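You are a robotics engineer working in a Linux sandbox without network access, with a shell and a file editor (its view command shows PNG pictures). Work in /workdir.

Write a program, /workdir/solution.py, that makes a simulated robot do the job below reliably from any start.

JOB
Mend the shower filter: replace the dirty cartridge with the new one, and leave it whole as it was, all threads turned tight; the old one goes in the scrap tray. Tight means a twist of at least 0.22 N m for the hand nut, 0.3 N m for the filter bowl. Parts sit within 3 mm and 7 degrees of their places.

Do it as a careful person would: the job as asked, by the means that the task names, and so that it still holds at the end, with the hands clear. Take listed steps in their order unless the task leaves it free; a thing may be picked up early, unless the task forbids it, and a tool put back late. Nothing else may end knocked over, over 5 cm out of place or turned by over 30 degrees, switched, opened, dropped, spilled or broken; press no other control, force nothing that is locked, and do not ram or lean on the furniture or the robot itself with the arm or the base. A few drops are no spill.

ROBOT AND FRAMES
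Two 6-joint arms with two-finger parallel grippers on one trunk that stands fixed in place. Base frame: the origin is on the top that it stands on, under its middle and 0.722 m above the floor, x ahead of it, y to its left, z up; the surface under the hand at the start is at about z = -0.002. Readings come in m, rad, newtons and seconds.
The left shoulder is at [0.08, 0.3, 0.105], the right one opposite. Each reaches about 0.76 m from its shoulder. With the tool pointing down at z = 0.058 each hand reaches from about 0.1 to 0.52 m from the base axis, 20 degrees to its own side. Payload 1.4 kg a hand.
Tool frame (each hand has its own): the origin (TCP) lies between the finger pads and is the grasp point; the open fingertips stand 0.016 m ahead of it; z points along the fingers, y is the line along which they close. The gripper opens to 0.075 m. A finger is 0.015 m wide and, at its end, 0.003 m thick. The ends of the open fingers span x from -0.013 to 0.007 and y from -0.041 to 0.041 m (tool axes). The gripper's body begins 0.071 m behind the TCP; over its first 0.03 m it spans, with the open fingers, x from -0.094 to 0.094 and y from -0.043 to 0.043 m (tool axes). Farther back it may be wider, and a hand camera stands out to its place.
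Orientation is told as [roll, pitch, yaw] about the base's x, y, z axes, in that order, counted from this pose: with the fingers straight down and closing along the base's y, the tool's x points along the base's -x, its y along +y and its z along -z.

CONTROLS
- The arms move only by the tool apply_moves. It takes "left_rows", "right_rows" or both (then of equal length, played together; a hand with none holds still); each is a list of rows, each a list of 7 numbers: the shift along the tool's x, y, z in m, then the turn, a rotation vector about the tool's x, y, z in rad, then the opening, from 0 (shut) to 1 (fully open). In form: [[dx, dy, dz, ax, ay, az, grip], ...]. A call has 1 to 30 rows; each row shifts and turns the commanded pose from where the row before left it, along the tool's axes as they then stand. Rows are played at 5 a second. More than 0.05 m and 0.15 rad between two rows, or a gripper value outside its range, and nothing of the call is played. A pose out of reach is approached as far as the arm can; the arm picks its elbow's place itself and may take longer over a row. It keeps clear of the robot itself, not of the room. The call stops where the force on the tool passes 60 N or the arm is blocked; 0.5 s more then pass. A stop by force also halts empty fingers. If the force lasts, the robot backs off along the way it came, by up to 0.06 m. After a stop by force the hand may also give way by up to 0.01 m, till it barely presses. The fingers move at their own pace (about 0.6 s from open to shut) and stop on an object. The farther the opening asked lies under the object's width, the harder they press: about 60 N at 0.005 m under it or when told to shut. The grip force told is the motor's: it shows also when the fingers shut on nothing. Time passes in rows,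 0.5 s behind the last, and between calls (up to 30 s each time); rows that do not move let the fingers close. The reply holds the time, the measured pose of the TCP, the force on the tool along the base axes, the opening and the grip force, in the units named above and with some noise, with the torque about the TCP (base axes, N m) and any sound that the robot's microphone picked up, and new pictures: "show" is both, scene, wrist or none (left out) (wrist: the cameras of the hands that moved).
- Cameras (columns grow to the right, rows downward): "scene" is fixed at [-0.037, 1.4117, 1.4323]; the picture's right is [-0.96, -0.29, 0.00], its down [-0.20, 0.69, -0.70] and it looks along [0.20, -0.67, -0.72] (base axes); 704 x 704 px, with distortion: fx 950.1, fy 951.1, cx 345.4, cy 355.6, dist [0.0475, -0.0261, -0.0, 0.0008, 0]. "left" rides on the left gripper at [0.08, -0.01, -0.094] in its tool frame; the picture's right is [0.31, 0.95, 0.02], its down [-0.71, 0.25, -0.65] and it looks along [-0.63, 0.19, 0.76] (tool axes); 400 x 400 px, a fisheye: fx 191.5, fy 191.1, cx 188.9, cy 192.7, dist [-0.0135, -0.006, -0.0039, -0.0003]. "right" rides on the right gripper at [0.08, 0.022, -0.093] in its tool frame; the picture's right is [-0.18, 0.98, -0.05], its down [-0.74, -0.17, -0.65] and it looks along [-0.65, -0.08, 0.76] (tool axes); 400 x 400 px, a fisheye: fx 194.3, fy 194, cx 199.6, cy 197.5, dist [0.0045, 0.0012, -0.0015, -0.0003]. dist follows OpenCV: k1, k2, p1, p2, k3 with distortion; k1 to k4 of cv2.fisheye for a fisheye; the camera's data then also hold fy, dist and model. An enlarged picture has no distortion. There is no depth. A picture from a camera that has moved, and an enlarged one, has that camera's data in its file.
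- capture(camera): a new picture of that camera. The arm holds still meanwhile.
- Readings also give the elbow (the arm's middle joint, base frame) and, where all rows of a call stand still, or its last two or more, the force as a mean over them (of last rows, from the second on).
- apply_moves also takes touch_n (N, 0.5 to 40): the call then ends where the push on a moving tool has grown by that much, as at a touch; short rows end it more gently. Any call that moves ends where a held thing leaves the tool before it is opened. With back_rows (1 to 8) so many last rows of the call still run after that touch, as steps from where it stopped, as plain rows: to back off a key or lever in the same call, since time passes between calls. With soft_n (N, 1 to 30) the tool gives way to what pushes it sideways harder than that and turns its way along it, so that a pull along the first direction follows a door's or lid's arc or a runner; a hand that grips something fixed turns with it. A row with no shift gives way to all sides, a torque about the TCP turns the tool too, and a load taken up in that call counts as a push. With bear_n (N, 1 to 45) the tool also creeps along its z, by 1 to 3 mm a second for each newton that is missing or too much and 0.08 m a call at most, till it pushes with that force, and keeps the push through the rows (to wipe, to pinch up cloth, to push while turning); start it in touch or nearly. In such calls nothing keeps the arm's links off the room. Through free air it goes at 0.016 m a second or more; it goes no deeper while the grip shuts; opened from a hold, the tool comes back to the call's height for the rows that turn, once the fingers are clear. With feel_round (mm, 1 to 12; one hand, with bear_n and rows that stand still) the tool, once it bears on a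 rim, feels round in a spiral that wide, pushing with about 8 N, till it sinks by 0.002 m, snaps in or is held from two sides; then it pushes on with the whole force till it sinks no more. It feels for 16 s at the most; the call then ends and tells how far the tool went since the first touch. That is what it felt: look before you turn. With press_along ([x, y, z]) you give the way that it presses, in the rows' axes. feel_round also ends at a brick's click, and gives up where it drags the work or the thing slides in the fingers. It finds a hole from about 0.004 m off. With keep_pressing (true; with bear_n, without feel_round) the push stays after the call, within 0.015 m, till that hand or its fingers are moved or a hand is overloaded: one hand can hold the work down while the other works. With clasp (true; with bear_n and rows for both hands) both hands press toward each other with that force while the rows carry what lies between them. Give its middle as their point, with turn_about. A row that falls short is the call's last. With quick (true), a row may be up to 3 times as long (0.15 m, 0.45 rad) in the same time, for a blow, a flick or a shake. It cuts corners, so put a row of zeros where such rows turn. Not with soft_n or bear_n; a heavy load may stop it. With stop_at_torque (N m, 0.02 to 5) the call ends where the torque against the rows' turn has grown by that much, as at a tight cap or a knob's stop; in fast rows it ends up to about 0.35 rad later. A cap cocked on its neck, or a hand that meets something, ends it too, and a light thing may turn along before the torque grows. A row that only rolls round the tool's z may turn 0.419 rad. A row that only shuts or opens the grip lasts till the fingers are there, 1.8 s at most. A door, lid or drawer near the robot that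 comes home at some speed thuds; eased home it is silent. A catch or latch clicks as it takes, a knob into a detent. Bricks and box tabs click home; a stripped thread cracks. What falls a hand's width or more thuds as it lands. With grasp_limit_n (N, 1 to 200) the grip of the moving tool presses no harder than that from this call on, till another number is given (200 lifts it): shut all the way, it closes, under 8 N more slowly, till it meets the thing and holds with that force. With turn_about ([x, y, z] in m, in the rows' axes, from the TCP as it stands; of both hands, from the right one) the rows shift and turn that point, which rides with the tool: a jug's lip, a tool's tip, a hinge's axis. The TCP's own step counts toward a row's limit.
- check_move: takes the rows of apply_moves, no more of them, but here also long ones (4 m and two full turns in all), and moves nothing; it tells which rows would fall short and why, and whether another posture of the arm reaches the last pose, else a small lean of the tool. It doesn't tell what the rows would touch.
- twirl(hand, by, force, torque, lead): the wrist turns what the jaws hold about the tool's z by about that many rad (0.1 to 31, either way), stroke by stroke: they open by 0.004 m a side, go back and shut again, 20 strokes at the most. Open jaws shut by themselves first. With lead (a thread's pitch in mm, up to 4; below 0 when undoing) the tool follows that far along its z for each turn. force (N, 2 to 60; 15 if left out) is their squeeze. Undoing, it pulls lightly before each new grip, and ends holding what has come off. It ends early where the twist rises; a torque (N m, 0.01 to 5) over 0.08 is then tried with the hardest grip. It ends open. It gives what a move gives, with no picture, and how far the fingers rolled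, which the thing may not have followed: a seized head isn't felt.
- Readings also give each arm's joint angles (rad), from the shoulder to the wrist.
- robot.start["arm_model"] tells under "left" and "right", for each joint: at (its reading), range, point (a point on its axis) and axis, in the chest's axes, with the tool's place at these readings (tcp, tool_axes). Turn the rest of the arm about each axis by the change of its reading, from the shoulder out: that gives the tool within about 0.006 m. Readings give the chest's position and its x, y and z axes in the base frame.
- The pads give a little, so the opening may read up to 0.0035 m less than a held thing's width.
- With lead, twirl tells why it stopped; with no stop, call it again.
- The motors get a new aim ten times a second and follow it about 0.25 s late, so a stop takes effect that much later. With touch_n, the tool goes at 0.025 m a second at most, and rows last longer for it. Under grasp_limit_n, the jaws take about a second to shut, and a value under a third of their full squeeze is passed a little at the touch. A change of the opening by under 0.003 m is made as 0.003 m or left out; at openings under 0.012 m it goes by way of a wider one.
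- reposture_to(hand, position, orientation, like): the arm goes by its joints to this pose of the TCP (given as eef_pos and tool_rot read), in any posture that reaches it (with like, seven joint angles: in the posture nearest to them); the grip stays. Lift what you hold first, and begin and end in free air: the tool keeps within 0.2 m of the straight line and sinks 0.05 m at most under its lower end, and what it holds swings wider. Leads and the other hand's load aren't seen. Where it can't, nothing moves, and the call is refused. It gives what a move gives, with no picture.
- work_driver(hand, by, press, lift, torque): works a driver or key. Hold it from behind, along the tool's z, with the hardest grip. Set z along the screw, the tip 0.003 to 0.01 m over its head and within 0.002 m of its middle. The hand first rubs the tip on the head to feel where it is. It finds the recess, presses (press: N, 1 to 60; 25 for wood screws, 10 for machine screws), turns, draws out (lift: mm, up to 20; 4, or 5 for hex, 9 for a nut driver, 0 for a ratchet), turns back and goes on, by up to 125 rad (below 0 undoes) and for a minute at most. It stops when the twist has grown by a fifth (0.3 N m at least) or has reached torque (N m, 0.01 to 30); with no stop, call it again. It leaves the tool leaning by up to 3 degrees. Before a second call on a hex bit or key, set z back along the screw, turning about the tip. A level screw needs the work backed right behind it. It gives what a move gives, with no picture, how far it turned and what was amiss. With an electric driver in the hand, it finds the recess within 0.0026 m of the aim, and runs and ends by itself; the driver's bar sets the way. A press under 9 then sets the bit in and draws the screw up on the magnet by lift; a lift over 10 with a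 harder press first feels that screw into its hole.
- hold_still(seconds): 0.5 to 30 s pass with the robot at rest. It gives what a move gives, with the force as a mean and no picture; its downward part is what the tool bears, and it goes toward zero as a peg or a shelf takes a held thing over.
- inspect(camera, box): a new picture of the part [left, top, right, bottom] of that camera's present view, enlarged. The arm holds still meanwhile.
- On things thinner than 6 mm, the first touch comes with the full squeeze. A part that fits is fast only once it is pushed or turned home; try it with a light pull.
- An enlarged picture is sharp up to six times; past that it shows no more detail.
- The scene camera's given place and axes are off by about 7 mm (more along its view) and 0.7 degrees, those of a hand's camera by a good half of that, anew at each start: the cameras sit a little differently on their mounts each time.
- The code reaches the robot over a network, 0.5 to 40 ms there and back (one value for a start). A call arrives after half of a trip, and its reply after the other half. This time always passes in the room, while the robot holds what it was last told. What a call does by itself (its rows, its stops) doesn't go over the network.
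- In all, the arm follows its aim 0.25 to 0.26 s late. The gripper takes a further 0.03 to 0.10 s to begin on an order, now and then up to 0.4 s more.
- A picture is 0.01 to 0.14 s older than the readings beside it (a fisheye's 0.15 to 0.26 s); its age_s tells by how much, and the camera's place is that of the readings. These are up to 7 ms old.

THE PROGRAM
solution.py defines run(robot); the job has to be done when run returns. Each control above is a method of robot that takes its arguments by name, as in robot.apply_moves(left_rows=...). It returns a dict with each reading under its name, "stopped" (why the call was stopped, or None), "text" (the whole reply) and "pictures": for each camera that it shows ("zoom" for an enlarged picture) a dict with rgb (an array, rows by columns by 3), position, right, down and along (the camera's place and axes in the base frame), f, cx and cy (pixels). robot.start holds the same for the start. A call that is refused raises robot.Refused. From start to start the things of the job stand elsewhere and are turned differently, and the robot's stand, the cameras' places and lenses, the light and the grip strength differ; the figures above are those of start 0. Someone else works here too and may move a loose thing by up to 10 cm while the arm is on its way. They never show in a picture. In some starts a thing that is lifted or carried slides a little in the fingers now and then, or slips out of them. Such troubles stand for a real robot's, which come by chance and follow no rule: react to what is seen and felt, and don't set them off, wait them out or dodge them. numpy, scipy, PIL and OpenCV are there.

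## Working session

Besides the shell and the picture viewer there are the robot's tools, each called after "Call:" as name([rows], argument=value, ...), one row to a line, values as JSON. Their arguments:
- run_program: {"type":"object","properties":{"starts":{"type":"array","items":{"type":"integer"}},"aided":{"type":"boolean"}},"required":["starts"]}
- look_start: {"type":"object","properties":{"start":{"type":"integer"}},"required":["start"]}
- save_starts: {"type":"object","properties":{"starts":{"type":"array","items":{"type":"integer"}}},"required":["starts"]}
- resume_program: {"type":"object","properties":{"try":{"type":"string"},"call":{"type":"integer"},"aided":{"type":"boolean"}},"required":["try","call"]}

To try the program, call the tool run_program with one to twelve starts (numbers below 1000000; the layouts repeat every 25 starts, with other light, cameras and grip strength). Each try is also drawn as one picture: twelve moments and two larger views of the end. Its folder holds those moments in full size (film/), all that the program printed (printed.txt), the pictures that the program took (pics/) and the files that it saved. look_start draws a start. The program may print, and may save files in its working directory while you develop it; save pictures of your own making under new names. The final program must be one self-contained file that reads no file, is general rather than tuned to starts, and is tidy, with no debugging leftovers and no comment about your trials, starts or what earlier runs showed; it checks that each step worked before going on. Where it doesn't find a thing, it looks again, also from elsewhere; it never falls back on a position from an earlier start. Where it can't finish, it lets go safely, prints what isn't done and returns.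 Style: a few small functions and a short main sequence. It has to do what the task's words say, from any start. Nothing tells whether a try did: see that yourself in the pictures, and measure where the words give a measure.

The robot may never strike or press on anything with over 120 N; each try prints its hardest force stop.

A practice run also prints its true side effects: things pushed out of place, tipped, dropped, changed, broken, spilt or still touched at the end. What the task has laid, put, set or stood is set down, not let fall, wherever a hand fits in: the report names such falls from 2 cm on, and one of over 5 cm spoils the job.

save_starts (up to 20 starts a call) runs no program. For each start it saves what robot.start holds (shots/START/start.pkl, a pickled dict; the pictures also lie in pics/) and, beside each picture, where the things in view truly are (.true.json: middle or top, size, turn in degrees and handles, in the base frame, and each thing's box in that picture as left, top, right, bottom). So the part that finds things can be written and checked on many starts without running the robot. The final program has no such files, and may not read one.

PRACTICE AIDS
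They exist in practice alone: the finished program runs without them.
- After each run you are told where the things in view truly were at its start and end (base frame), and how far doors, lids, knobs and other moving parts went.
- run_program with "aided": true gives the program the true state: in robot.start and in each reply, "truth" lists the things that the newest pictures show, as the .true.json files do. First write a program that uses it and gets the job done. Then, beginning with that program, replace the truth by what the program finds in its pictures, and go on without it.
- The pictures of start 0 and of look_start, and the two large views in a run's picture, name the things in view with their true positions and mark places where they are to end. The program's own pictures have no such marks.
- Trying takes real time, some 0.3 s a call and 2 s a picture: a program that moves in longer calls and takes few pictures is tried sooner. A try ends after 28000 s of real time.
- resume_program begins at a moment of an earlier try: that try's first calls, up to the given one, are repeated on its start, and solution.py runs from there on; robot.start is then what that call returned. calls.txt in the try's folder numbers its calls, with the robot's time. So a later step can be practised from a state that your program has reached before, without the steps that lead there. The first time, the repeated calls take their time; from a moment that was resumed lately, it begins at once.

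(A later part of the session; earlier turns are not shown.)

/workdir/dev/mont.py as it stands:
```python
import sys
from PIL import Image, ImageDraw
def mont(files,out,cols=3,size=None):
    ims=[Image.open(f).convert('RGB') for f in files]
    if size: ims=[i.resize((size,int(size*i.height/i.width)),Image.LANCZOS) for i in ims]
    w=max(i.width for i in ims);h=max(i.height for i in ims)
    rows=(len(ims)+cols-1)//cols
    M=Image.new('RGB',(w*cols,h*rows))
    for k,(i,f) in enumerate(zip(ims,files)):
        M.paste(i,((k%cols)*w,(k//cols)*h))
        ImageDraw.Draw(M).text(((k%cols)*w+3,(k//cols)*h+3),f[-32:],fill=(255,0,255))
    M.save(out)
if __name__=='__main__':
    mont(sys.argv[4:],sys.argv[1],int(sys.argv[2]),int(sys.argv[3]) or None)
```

View /workdir/dev/m1.png

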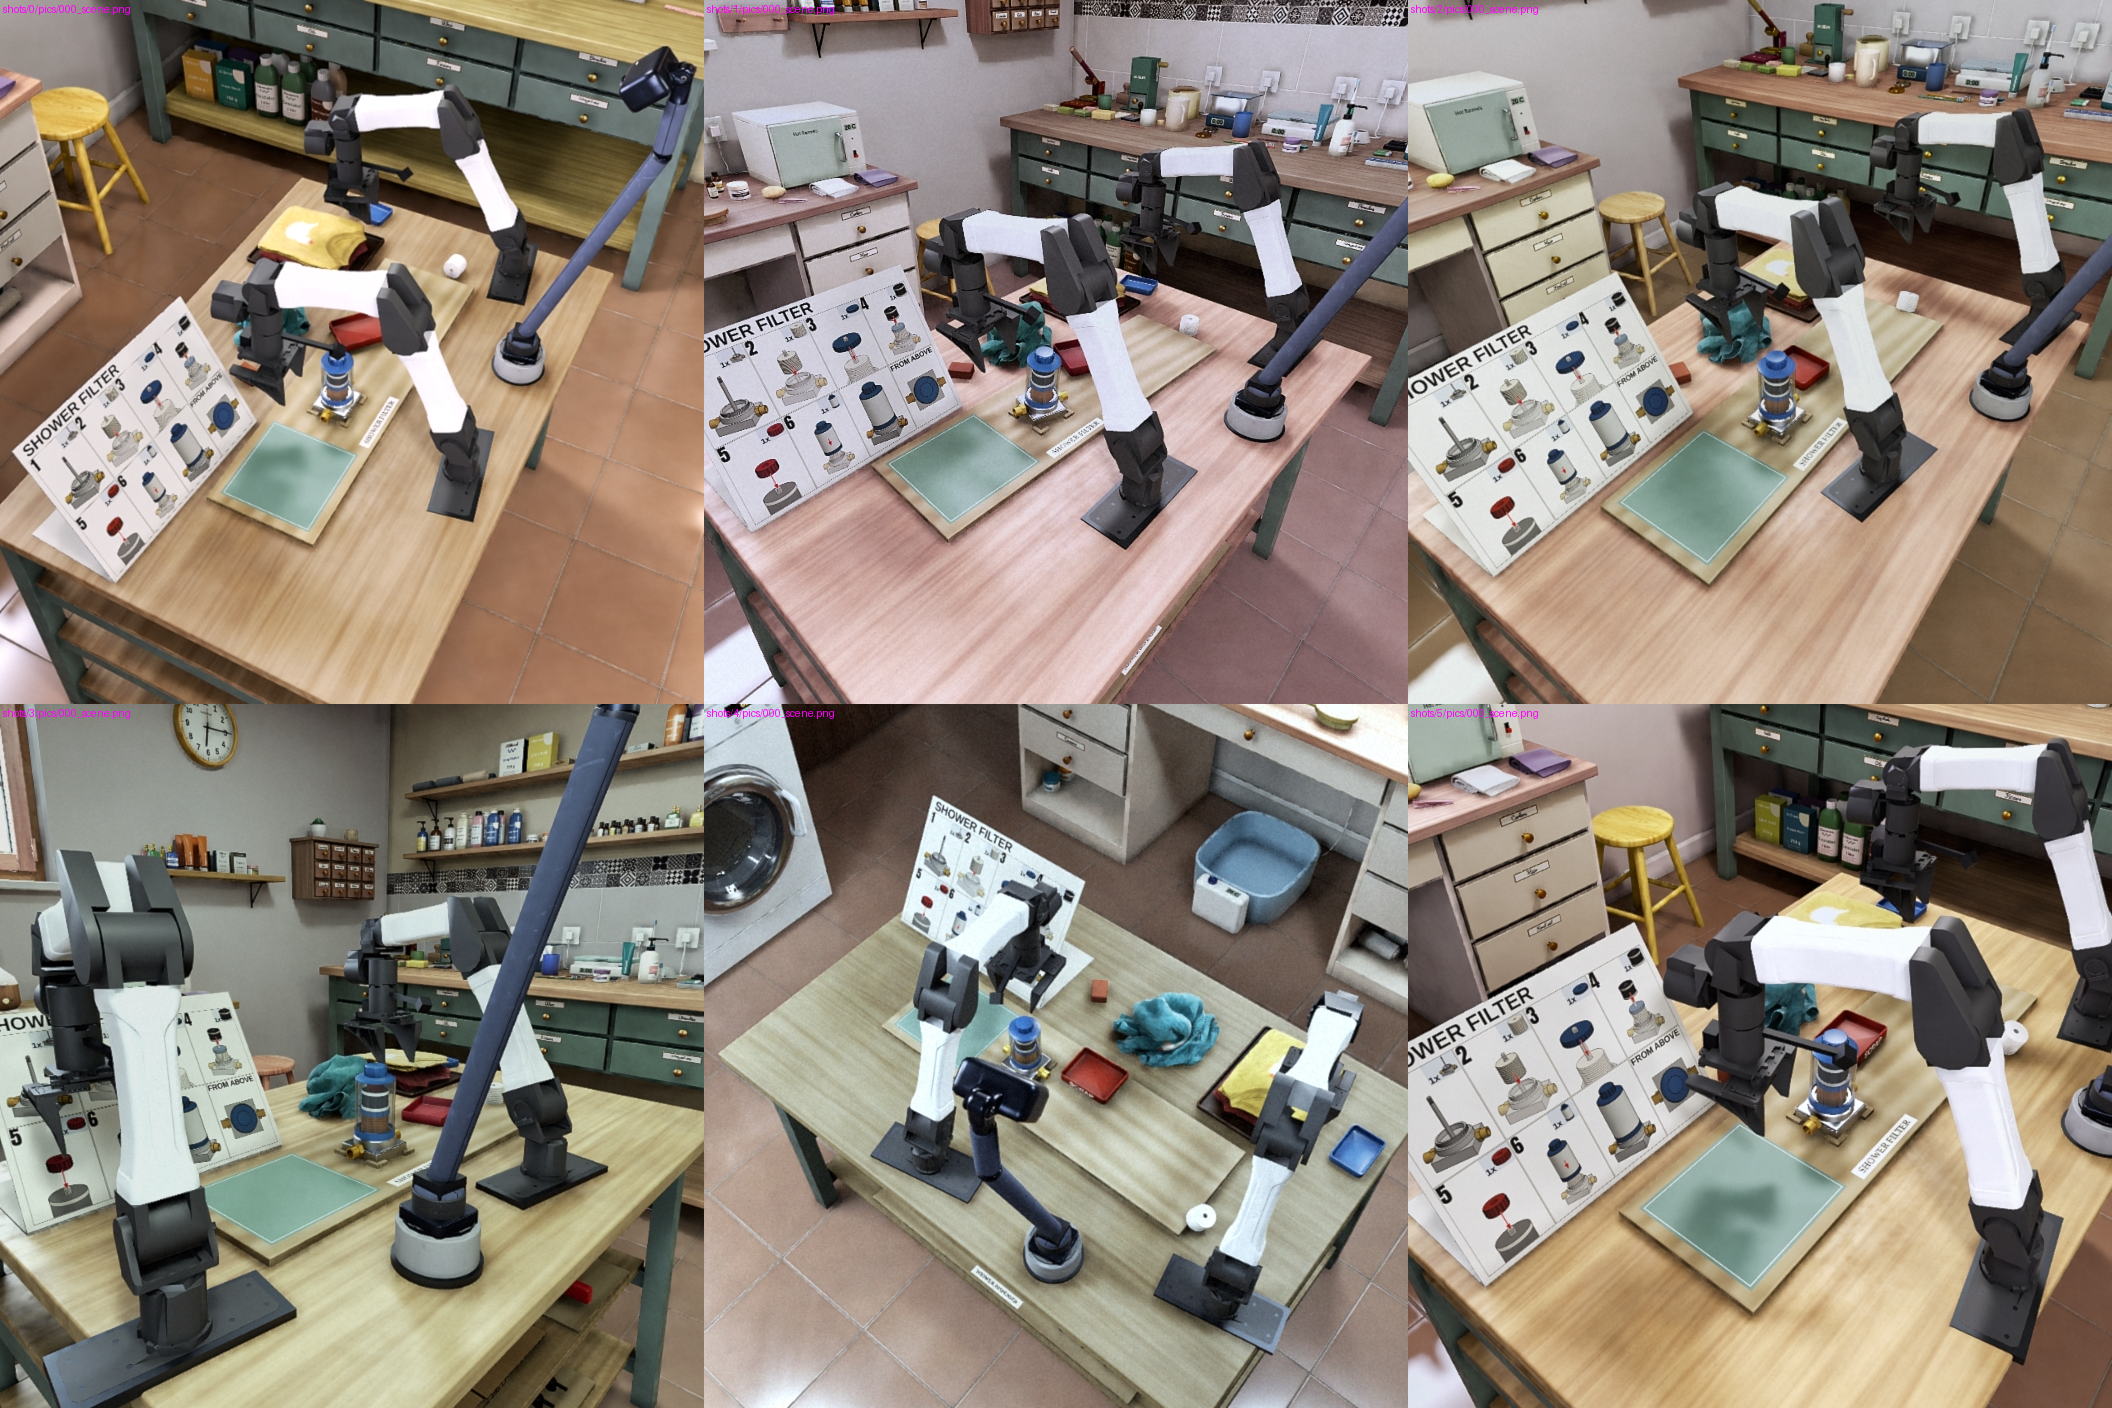

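View /workdir/dev/m2.png

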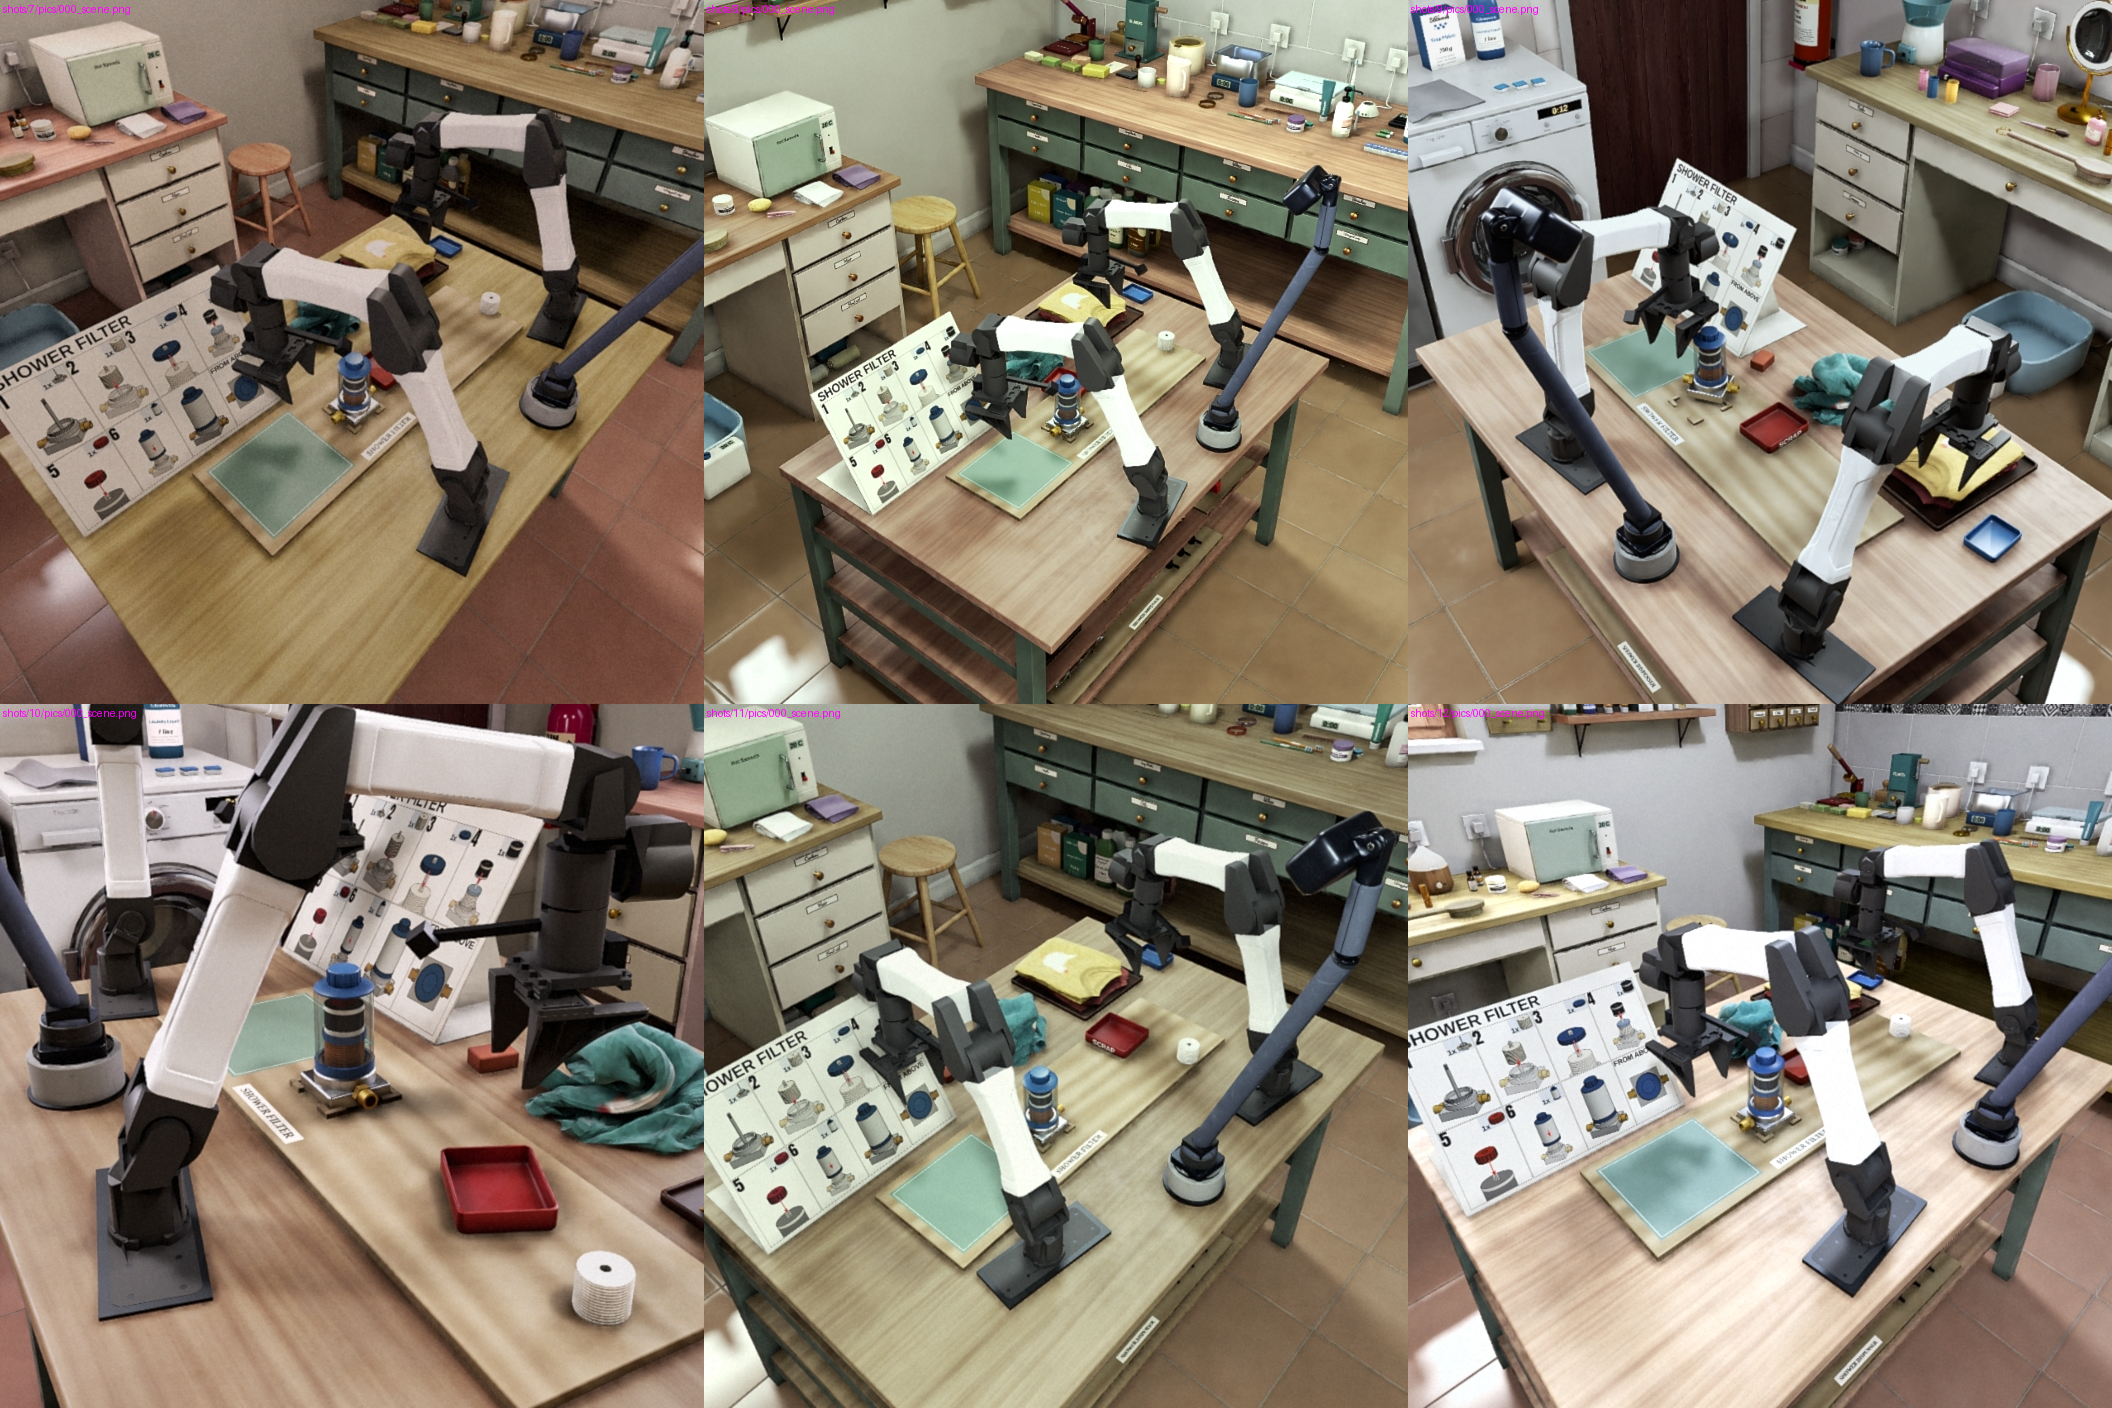

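View /workdir/dev/m3.png

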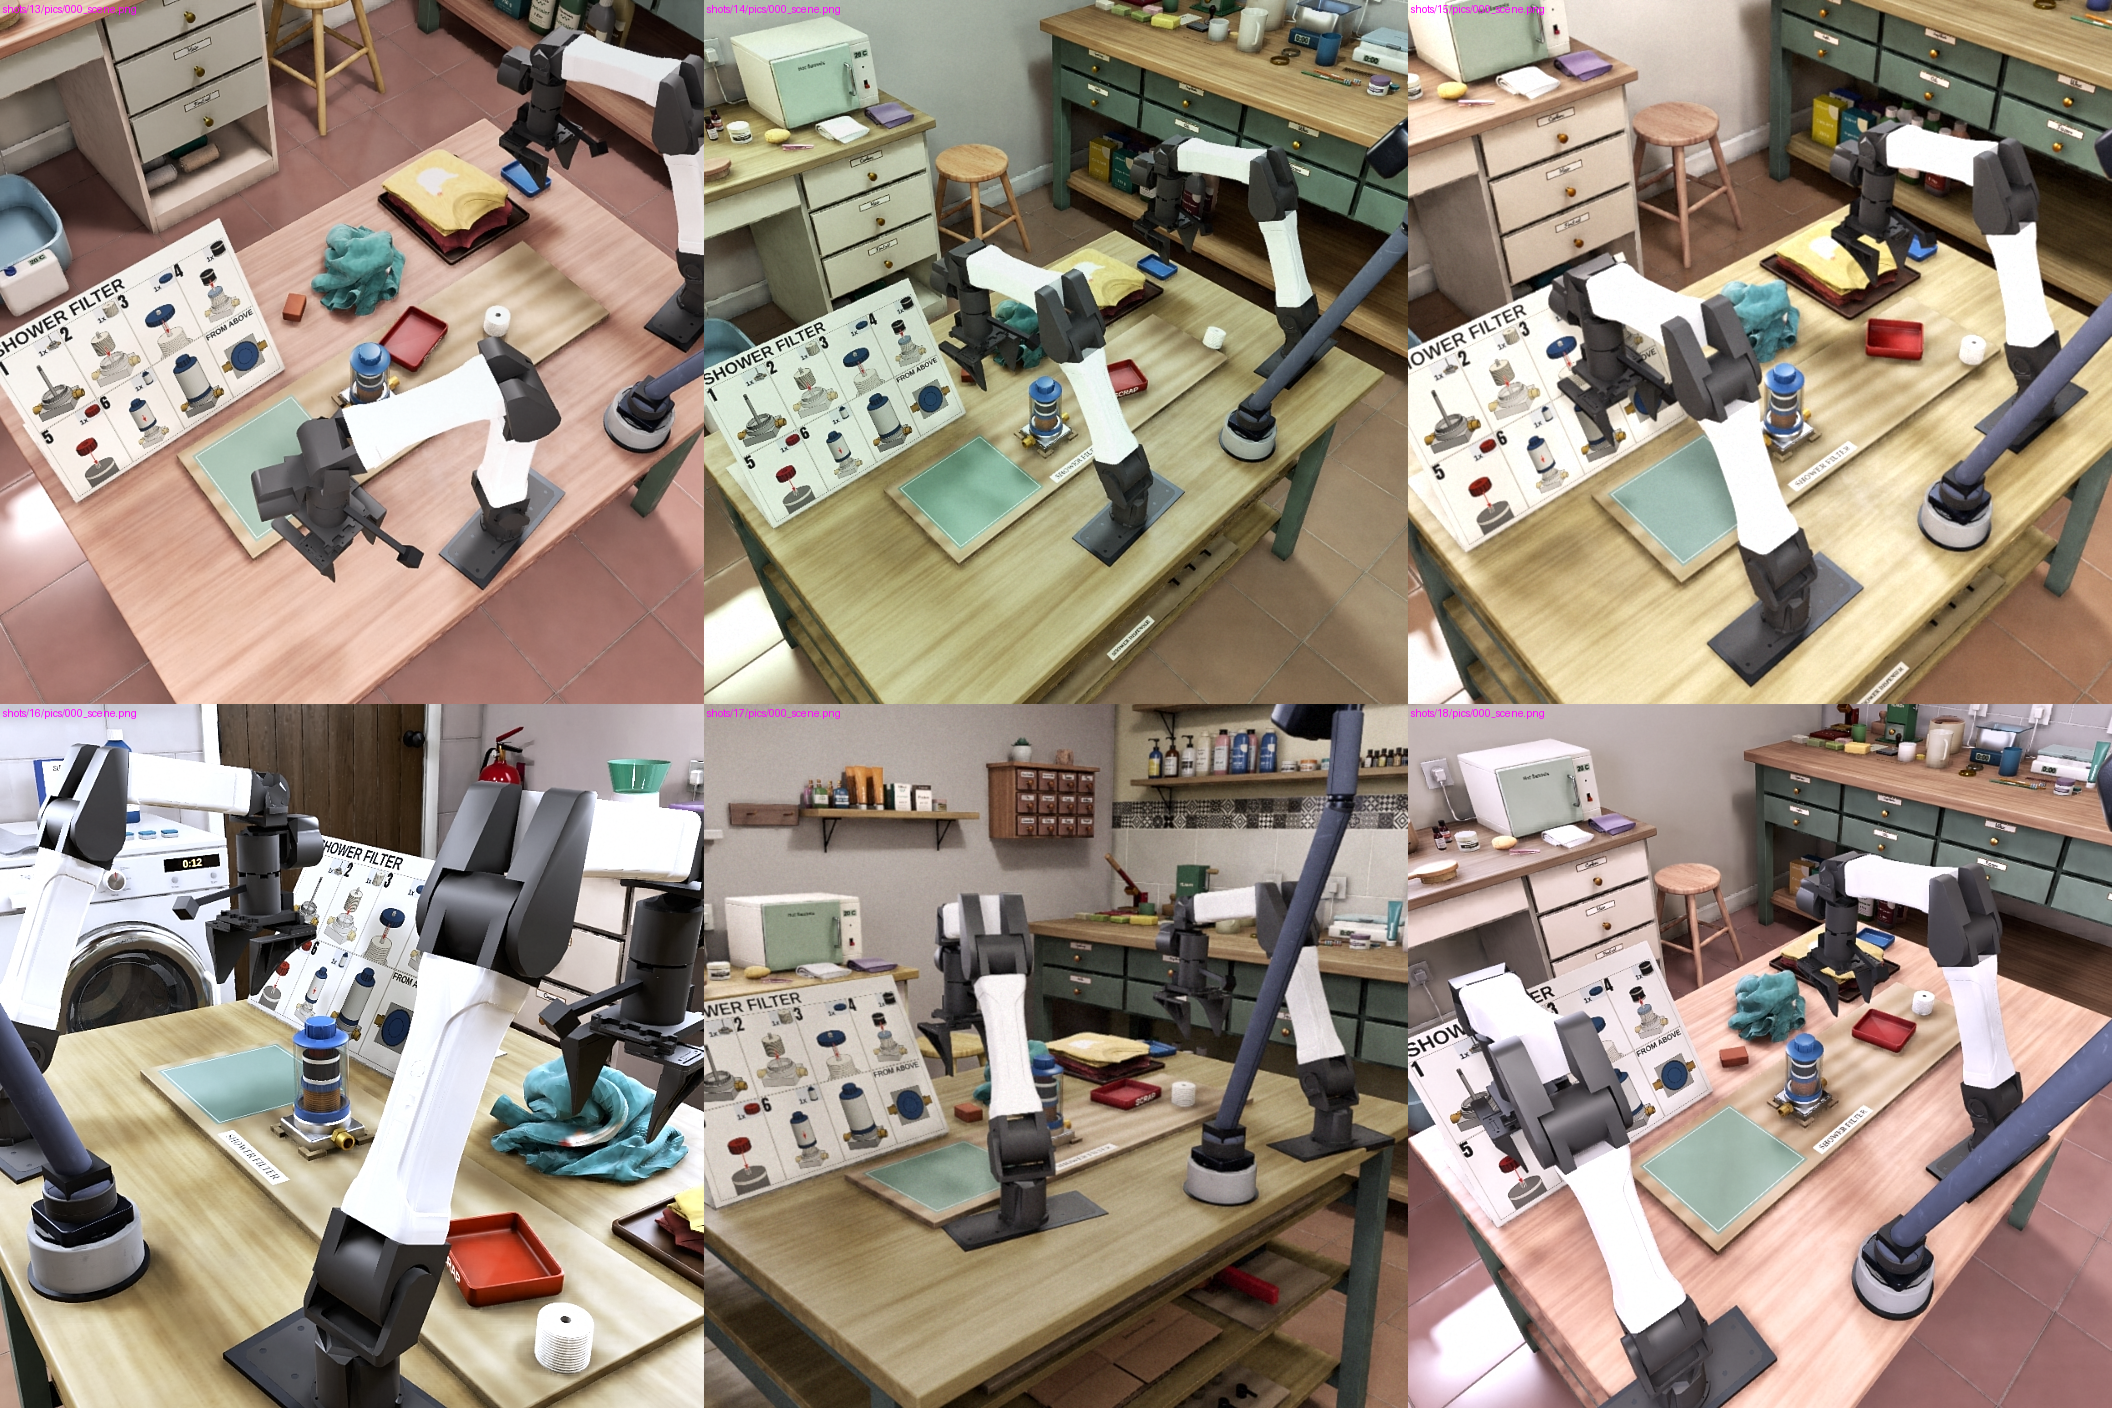

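View /workdir/dev/m4.png

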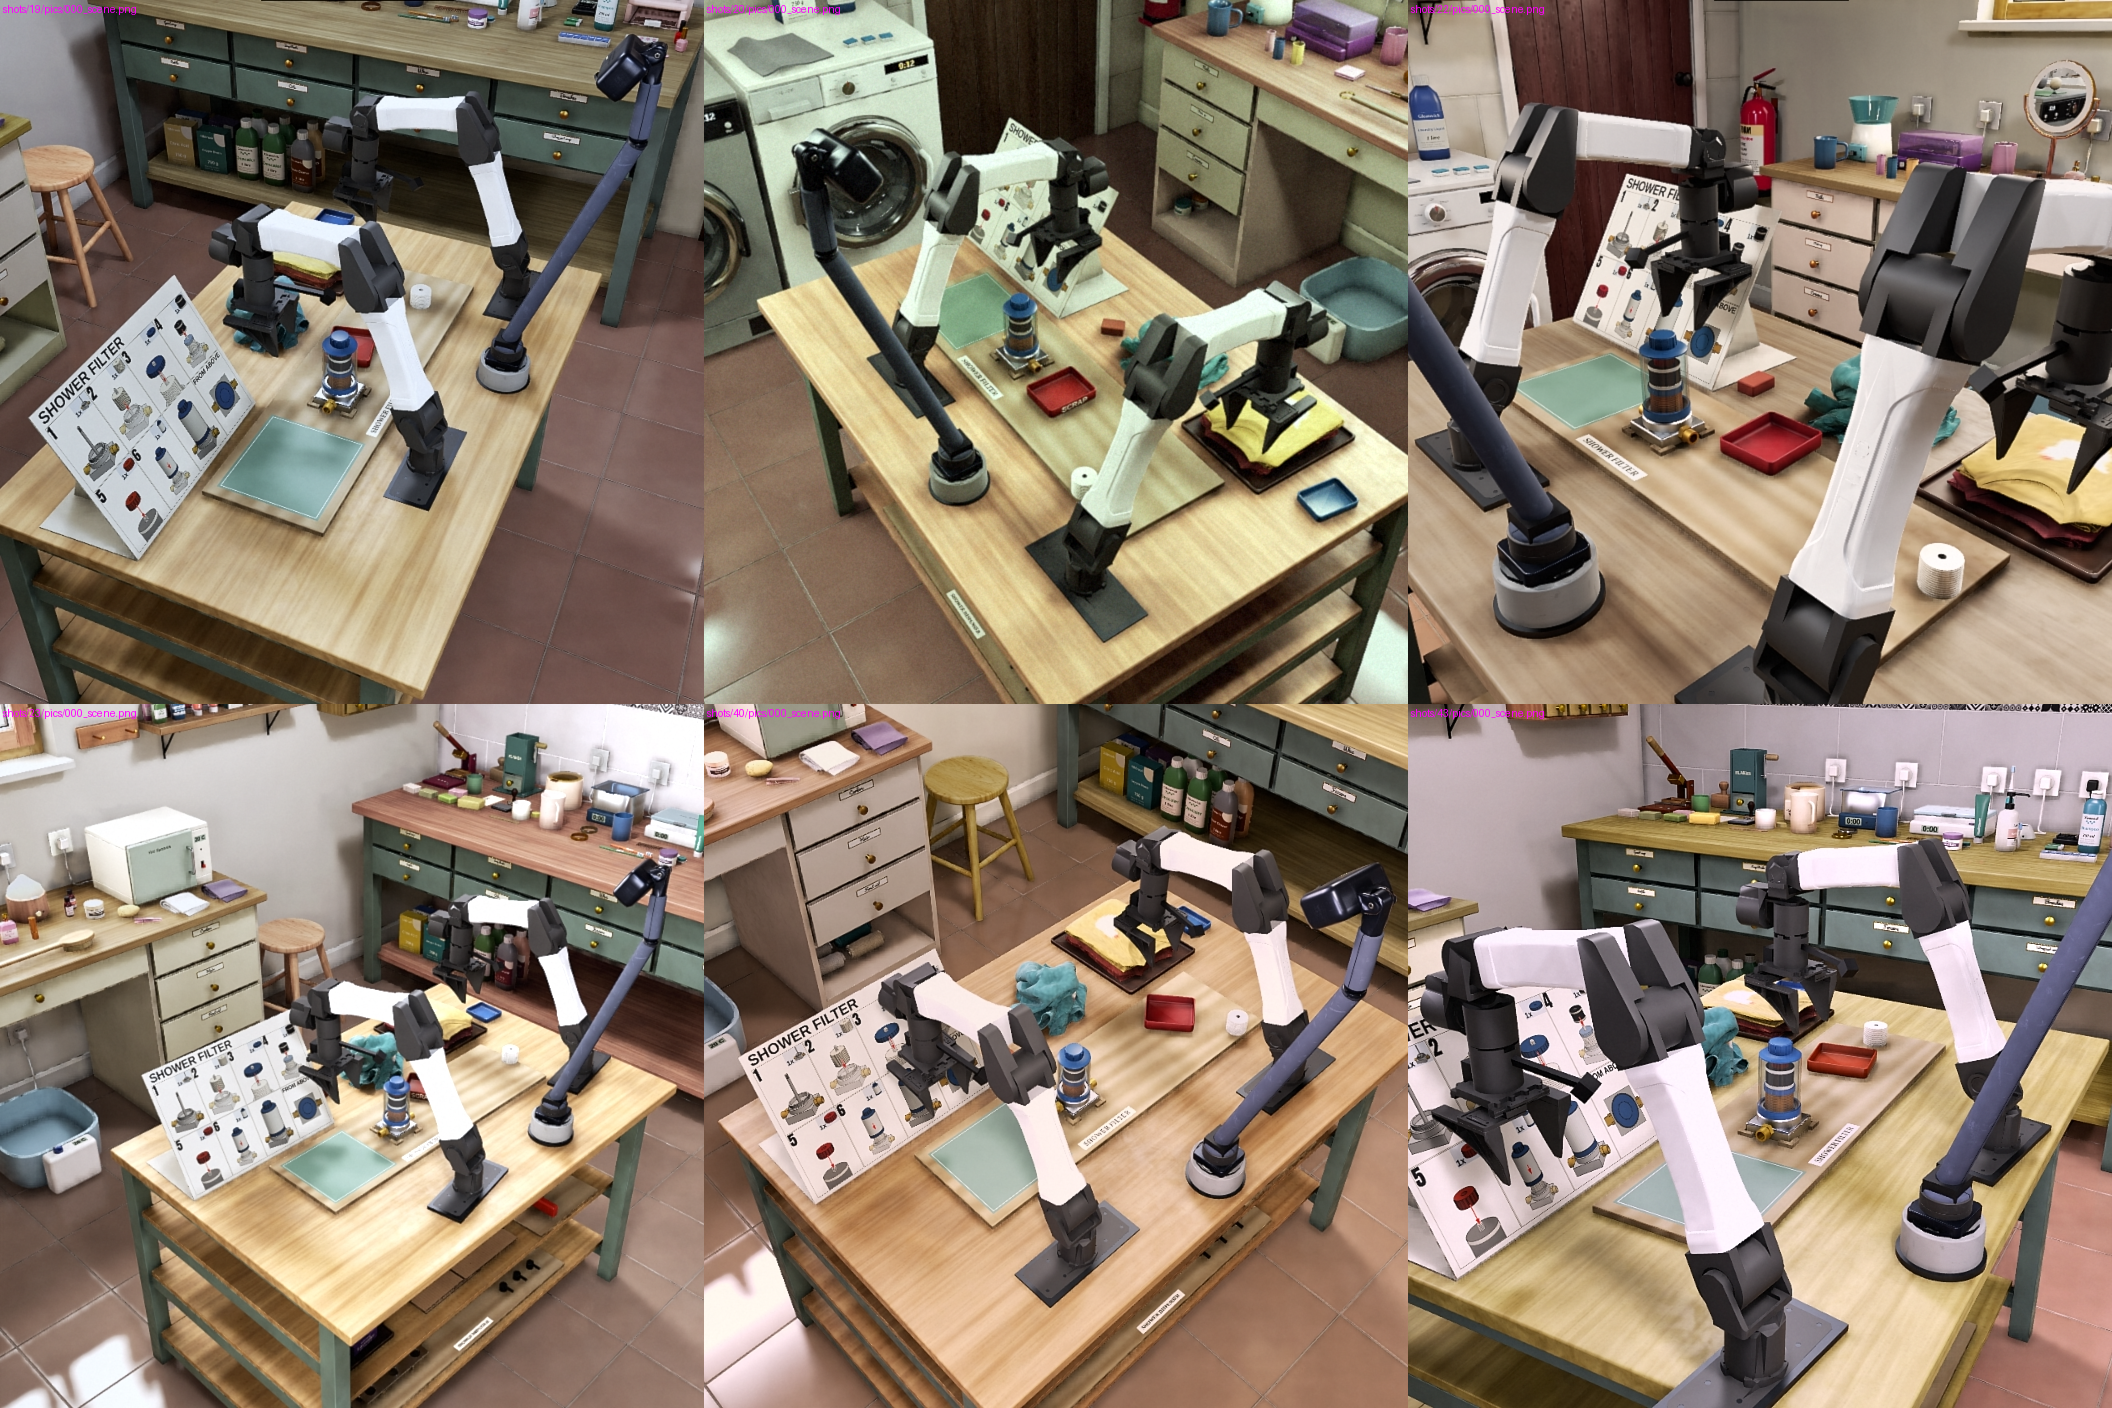

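```bash
cd /workdir && cat > solution.py <<'E'
import os, sys, time
import numpy as np
def run(robot):
    print(os.getcwd(), sys.version)
    print([m for m in dir(robot) if not m.startswith('_')])
    r = robot.inspect(camera='scene', box=[255, 245, 435, 425])
    print({k:(v if k!='pictures' else None) for k,v in r.items() if k not in ('zoom','scene','truth')})
    print({k:(v if k!='rgb' else v.shape) for k,v in r['pictures']['zoom'].items()})
    robot.inspect(camera='scene', box=[290, 70, 560, 340])
    robot.inspect(camera='scene', box=[540, 520, 660, 640])
    r=robot.inspect(camera='right', box=[50, 100, 350, 400])
    print({k:(v if k!='rgb' else v.shape) for k,v in r['pictures']['zoom'].items()})
    r=robot.apply_moves(right_rows=[[0,0,0,0,0,0,0]]*5, show='wrist')
    print(r['text'])
    r=robot.inspect(camera='right', box=[100, 100, 300, 300])
    print({k:(v if k!='rgb' else v.shape) for k,v in r['pictures']['zoom'].items()})
    r=robot.check_move(right_rows=[[0,0,-0.02,0,0,0,0]]*8)
    print(r)
E
```

```text
(no output)
```

Call:
run_program(starts=[10], aided=true)

```text
start 10: the program ran to its end; ended at 2 s after 7 calls; force stops 0; side effects: none; picture: runs/003_start10/film.png
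truly, at the start (base frame, m): new cartridge middle [0.385, -0.506, 0.026], turned -147.0 degrees; spacer disc middle [0.282, -0.11, 0.08], turned -76.0 degrees; carbon block middle [0.282, -0.11, 0.1], turned -76.0 degrees; hand nut middle [0.282, -0.11, 0.122], turned -107.0 degrees; filter bowl middle [0.282, -0.11, 0.098], turned -76.0 degrees; dirty cartridge middle [0.282, -0.11, 0.058], turned -76.0 degrees; scrap tray top [0.363, -0.35, 0.012], turned 79.0 degrees; scrap tray middle [0.363, -0.35, 0.02], turned 79.0 degrees; filter leaflet middle [0.458, 0.229, 0.129], turned -74.0 degrees; service board middle [0.3, -0.184, 0.006], turned -76.0 degrees; teal t-shirt middle [0.568, -0.215, 0.029], its own corners (two of the hem, then the upper outer ends) [[0.641, -0.187, -0.002], [0.587, -0.218, -0.002], [0.524, -0.132, -0.002], [0.648, -0.267, -0.002]], the middle of its top edge [0.482, -0.199, 0.003], 20% lying open; filter head middle [0.282, -0.11, 0.066], turned -76.0 degrees; cedar block middle [0.475, -0.068, 0.008], turned 96.0 degrees; folded yellow t-shirt middle [0.634, -0.474, 0.048], turned 116.0 degrees; folded red t-shirt middle [0.649, -0.462, 0.023], turned 109.0 degrees; linen tray middle [0.65, -0.459, 0.003], turned 104.0 degrees
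truly, at the end (base frame, m): new cartridge middle [0.385, -0.506, 0.026], turned -147.0 degrees; spacer disc middle [0.282, -0.11, 0.08], turned -76.0 degrees; carbon block middle [0.282, -0.11, 0.1], turned -76.0 degrees; hand nut middle [0.282, -0.11, 0.122], turned -107.0 degrees; filter bowl middle [0.282, -0.11, 0.098], turned -76.0 degrees; dirty cartridge middle [0.282, -0.11, 0.058], turned -76.0 degrees; scrap tray top [0.363, -0.35, 0.012], turned 79.0 degrees; scrap tray middle [0.363, -0.35, 0.02], turned 79.0 degrees; filter leaflet middle [0.458, 0.229, 0.129], turned -74.0 degrees; service board middle [0.3, -0.184, 0.006], turned -76.0 degrees; teal t-shirt middle [0.568, -0.215, 0.029], its own corners (two of the hem, then the upper outer ends) [[0.641, -0.187, -0.002], [0.587, -0.218, -0.002], [0.524, -0.132, -0.002], [0.648, -0.267, -0.002]], the middle of its top edge [0.482, -0.199, 0.003], 20% lying open; filter head middle [0.282, -0.11, 0.066], turned -76.0 degrees; cedar block middle [0.475, -0.068, 0.008], turned 96.0 degrees; folded yellow t-shirt middle [0.634, -0.474, 0.048], turned 116.0 degrees; folded red t-shirt middle [0.649, -0.462, 0.023], turned 109.0 degrees; linen tray middle [0.65, -0.459, 0.003], turned 104.0 degrees
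name': 'new cartridge', 'centre': [0.385, -0.506, 0.026], 'size': [0.043, 0.043, 0.036], 'yaw': -147.0, 'tilt': 0, 'foot_top_z': [0.008, 0.044]}, {'name': 'spacer disc', 'centre': [0.282, -0.11, 0.08], 'size': [0.047, 0.047, 0.009], 'yaw': -76.0, 'tilt': 0, 'foot_top_z': [0.076, 0.085]}, {'name': 'carbon block', 'centre': [0.282, -0.11, 0.1], 'size': [0.043, 0.043, 0.03], 'yaw': -76.0, 'tilt': 0, 'foot_top_z': [0.085, 0.115]}, {'name': 'hand nut', 'centre': [0.282, -0.11, 0.122], 'size': [0.026, 0.026, 0.011], 'yaw': -107.0, 'tilt': 0, 'foot_top_z': [0.116, 0.127]}, {'name': 'filter bowl', 'centre': [0.282, -0.11, 0.098], 'size': [0.066, 0.066, 0.114], 'yaw': -76.0, 'tilt': 0, 'foot_top_z': [0.04, 0.155]}, {'name': 'dirty cartridge', 'centre': [0.282, -0.11, 0.058], 'size': [0.043, 0.043, 0.036], 'yaw': -76.0, 'tilt': 0, 'foot_top_z': [0.04, 0.076]}, {'name': 'scrap tray', 'top': [0.363, -0.35, 0.012], 'size': [0.099, 0.078], 'yaw': 79.0}, {'name': 'scrap tray', 'centre': [0.363, -0.35, 0.02], 'size': [0.109, 0.087, 0.024], 'yaw': 79.0, 'tilt': 0, 'foot_top_z': [0.008, 0.032]}, {'name': 'filter leaflet', 'centre': [0.458, 0.229, 0.129], 'size': [0.42, 0.193, 0.265], 'yaw': -74.0, 'tilt': 0, 'foot_top_z': [-0.003, 0.262]}, {'name': 'service board', 'centre': [0.3, -0.184, 0.006], 'size': [0.775, 0.227, 0.018], 'yaw': -76.0, 'tilt': 0, 'foot_top_z': [-0.003, 0.015]}, {'name': 'teal t-shirt', 'centre': [0.568, -0.215, 0.029], 'corners': [[0.575, -0.31, 0.007], [0.681, -0.242, 0.009], [0.526, -0.117, -0.001], [0.469, -0.199, -0.002]], 'top_z': 0.104, 'own_corners': [[0.641, -0.187, -0.002], [0.587, -0.218, -0.002], [0.524, -0.132, -0.002], [0.648, -0.267, -0.002]], 'lies_open': 0.2, 'neck': [0.482, -0.199, 0.003]}, {'name': 'filter head', 'centre': [0.282, -0.11, 0.066], 'size':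 [0.091, 0.076, 0.115], 'yaw': -76.0, 'tilt': 0, 'foot_top_z': [0.008, 0.123]}, {'name': 'cedar block', 'centre': [0.475, -0.068, 0.008], 'size': [0.036, 0.053, 0.021], 'yaw': 96.0, 'tilt': 0, 'foot_top_z': [-0.003, 0.018]}, {'name': 'folded yellow t-shirt', 'centre': [0.634, -0.474, 0.048], 'size': [0.189, 0.229, 0.021], 'yaw': 116.0, 'tilt': 9, 'foot_top_z': [0.017, 0.079]}, {'name': 'folded red t-shirt', 'centre': [0.649, -0.462, 0.023], 'size': [0.189, 0.229, 0.021], 'yaw': 109.0, 'tilt': 18, 'foot_top_z': [-0.004, 0.051]}, {'name': 'linen tray', 'centre': [0.65, -0.459, 0.003], 'size': [0.229, 0.232, 0.012], 'yaw': 104.0, 'tilt': 0, 'foot_top_z': [-0.003, 0.009]}], 'pictures': {}}
```

```bash
cd /workdir && ls -R runs | head -40; cut -c1-1100 runs/003_start10/printed.txt; cat runs/003_start10/calls.txt | cut -c1-200; python3 dev/mont.py dev/m1.png 3 600 runs/003_start10/pics/*zoom*.png
```

```text
runs:
003_start10

runs/003_start10:
calls.txt
film
film.png
pics
printed.txt
solution.py

runs/003_start10/film:
00_0s.png
01_0s.png
02_0s.png
03_0s.png
04_0s.png
05_0s.png
06_2s.png
07_2s.png
08_2s.png
09_2s.png
10_2s.png
11_2s.png

runs/003_start10/pics:
000_left.json
000_left.png
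000_right.json
000_right.png
000_scene.json
000_scene.png
001_zoom.json
001_zoom.png
002_zoom.json
002_zoom.png
003_zoom.json
003_zoom.png
004_zoom.json
004_zoom.png
/workdir/runs/003_start10 3.13.15 (main, Aug  5 2026, 12:25:43) [GCC 15.3.0]
['Refused', 'start']
{'stopped': None, 'text': '3.90 times; it has an f, cx and cy of its own', '3.90 times; it has an f, cx and cy of its own': '', 'pictures': None}
{'position': array([ 0.0641, -1.0071,  0.4977]), 'right': array([ 0.9656, -0.2599,  0.    ]), 'down': array([-0.1121, -0.4164, -0.9023]), 'along': array([ 0.2345,  0.8713, -0.4312]), 'f': 3703.4, 'cx': 461.1, 'cy': 397.7, 'age_s': 0.038, 'rgb': (704, 704, 3)}
{'position': array([ 0.3115, -0.2863,  0.2229]), 'right': array([2.848e-01, 9.585e-01, 8.000e-04]), 'down': array([ 0.7374, -0.2197,  0.6386]), 'along': array([ 0.6123, -0.1813, -0.7695]), 'f': 93.2, 'cx': 199.8, 'cy': 199.8, 'age_s': 0.227, 'rgb': (400, 400, 3)}
time: 2.1
left_eef_pos: [0.3038, 0.2954, 0.1367]
left_tool_rot: [-0.009, 0.009, 0.0]
left_ft_force: [0.3, 0.1, 0.4]
left_mean force: [0.16, 0.03, -0.09]
left_ft_torque: [0.03, -0.01, 0.0]
left_gripper_width: 0.075
left_gripper_force: 0.0
left_joint angles: [0.01, 0.068, 0.0, 1.71, 1.372, 1.562, 0.01]
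left_elbow: [0.098, 0.3001, 0.368]
right_eef_pos: [0.3962, -0.2955, 0.1237]
right_tool_rot: [0.007, 0.021, 0.002]
right_ft_force: [0.1, 0.5, -0.3]
right_mean force: [-0.2, 0.0, 0.01]
right_ft_torque: [-0.02, -0.01, -0.02]
right_gripper_width: 0.0
right_gripper_force: 41.6
right_joint angles: [0.009, 0.445, 0.0, 1.286, 1.429, 1.564, 0.007]
right_elbow: [0.1941, -0.299, 0.3431]
right joints allow a turn about the tool's z of: [2.094, -2.094]
chest position: [-0.0002, 0.0, 0.1051]
chest axes: [[1.0, 0.0, 0.0], [0.0, 1.0, 0.0], [0.0, 0.0, 1.0]]
{'position': array([ 0.3115, -0.2863,  0.2229]), 'right': array([2.848e-01, 9.585e-01, 8.000e-04]), 'down': array([ 0.7375, -0.2197,  0.6386]), 'along': array([ 0.6123, -0.1812, -0.7695]), 'f': 329.4, 'cx': 198.9, 'cy': 171.8, 'age_s': 0.208, 'rgb': (400, 400, 3)}
{'stopped': None, 'text': 'right hand would fall short: row 2, 3, 4, 5, 6, 7, 8 (row 2: joint 4 at its end (1 is at the shoulder); short by 0.016 m and 0.0 rad; no clear posture reaches the last pose from here; it does with the tool turned by [0.0, -0.524, 0.0] rad about the base axes)', 'right hand would fall short': 'row 2, 3, 4, 5, 6, 7, 8 (row 2: joint 4 at its end (1 is at the shoulder); short by 0.016 m and 0.0 rad; no clear posture reaches the last pose from here; it does with the tool turned by [0.0, -0.524, 0.0] rad about the base axes)', 'truth': [{'name': 'new cartridge', 'centre': [0.385, -0.506, 0.026], 'size': [0.043, 0.043, 0.036], 'yaw': -147.0, 'tilt': 0, 'foot_top_z': [0.008, 0.044]}, {'name': 'spacer disc', 'centre': [0.282, -0.11, 0.08], 'size': [0.047, 0.047, 0.009], 'yaw': -76.0, 'tilt': 0, 'foot_top_z': [0.076, 0.085]}, {'name': 'carbon block', 'centre': [0.282, -0.11, 0.1], 'size': [0.043, 0.043, 0.03], 'yaw': -76.0, 'tilt': 0, 'foot_top_z': [0.085, 0.115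]}, {'name': 'hand nut', 'centre': [0.282, -0.11, 0.122], 'size': [0.026, 0.026, 0.011], 'yaw': -107.0, 'ti
1 0.0 s inspect
2 0.1 s inspect
3 0.1 s inspect
4 0.1 s inspect
5 2.1 s apply_moves
6 2.1 s inspect
7 2.1 s check_move
```

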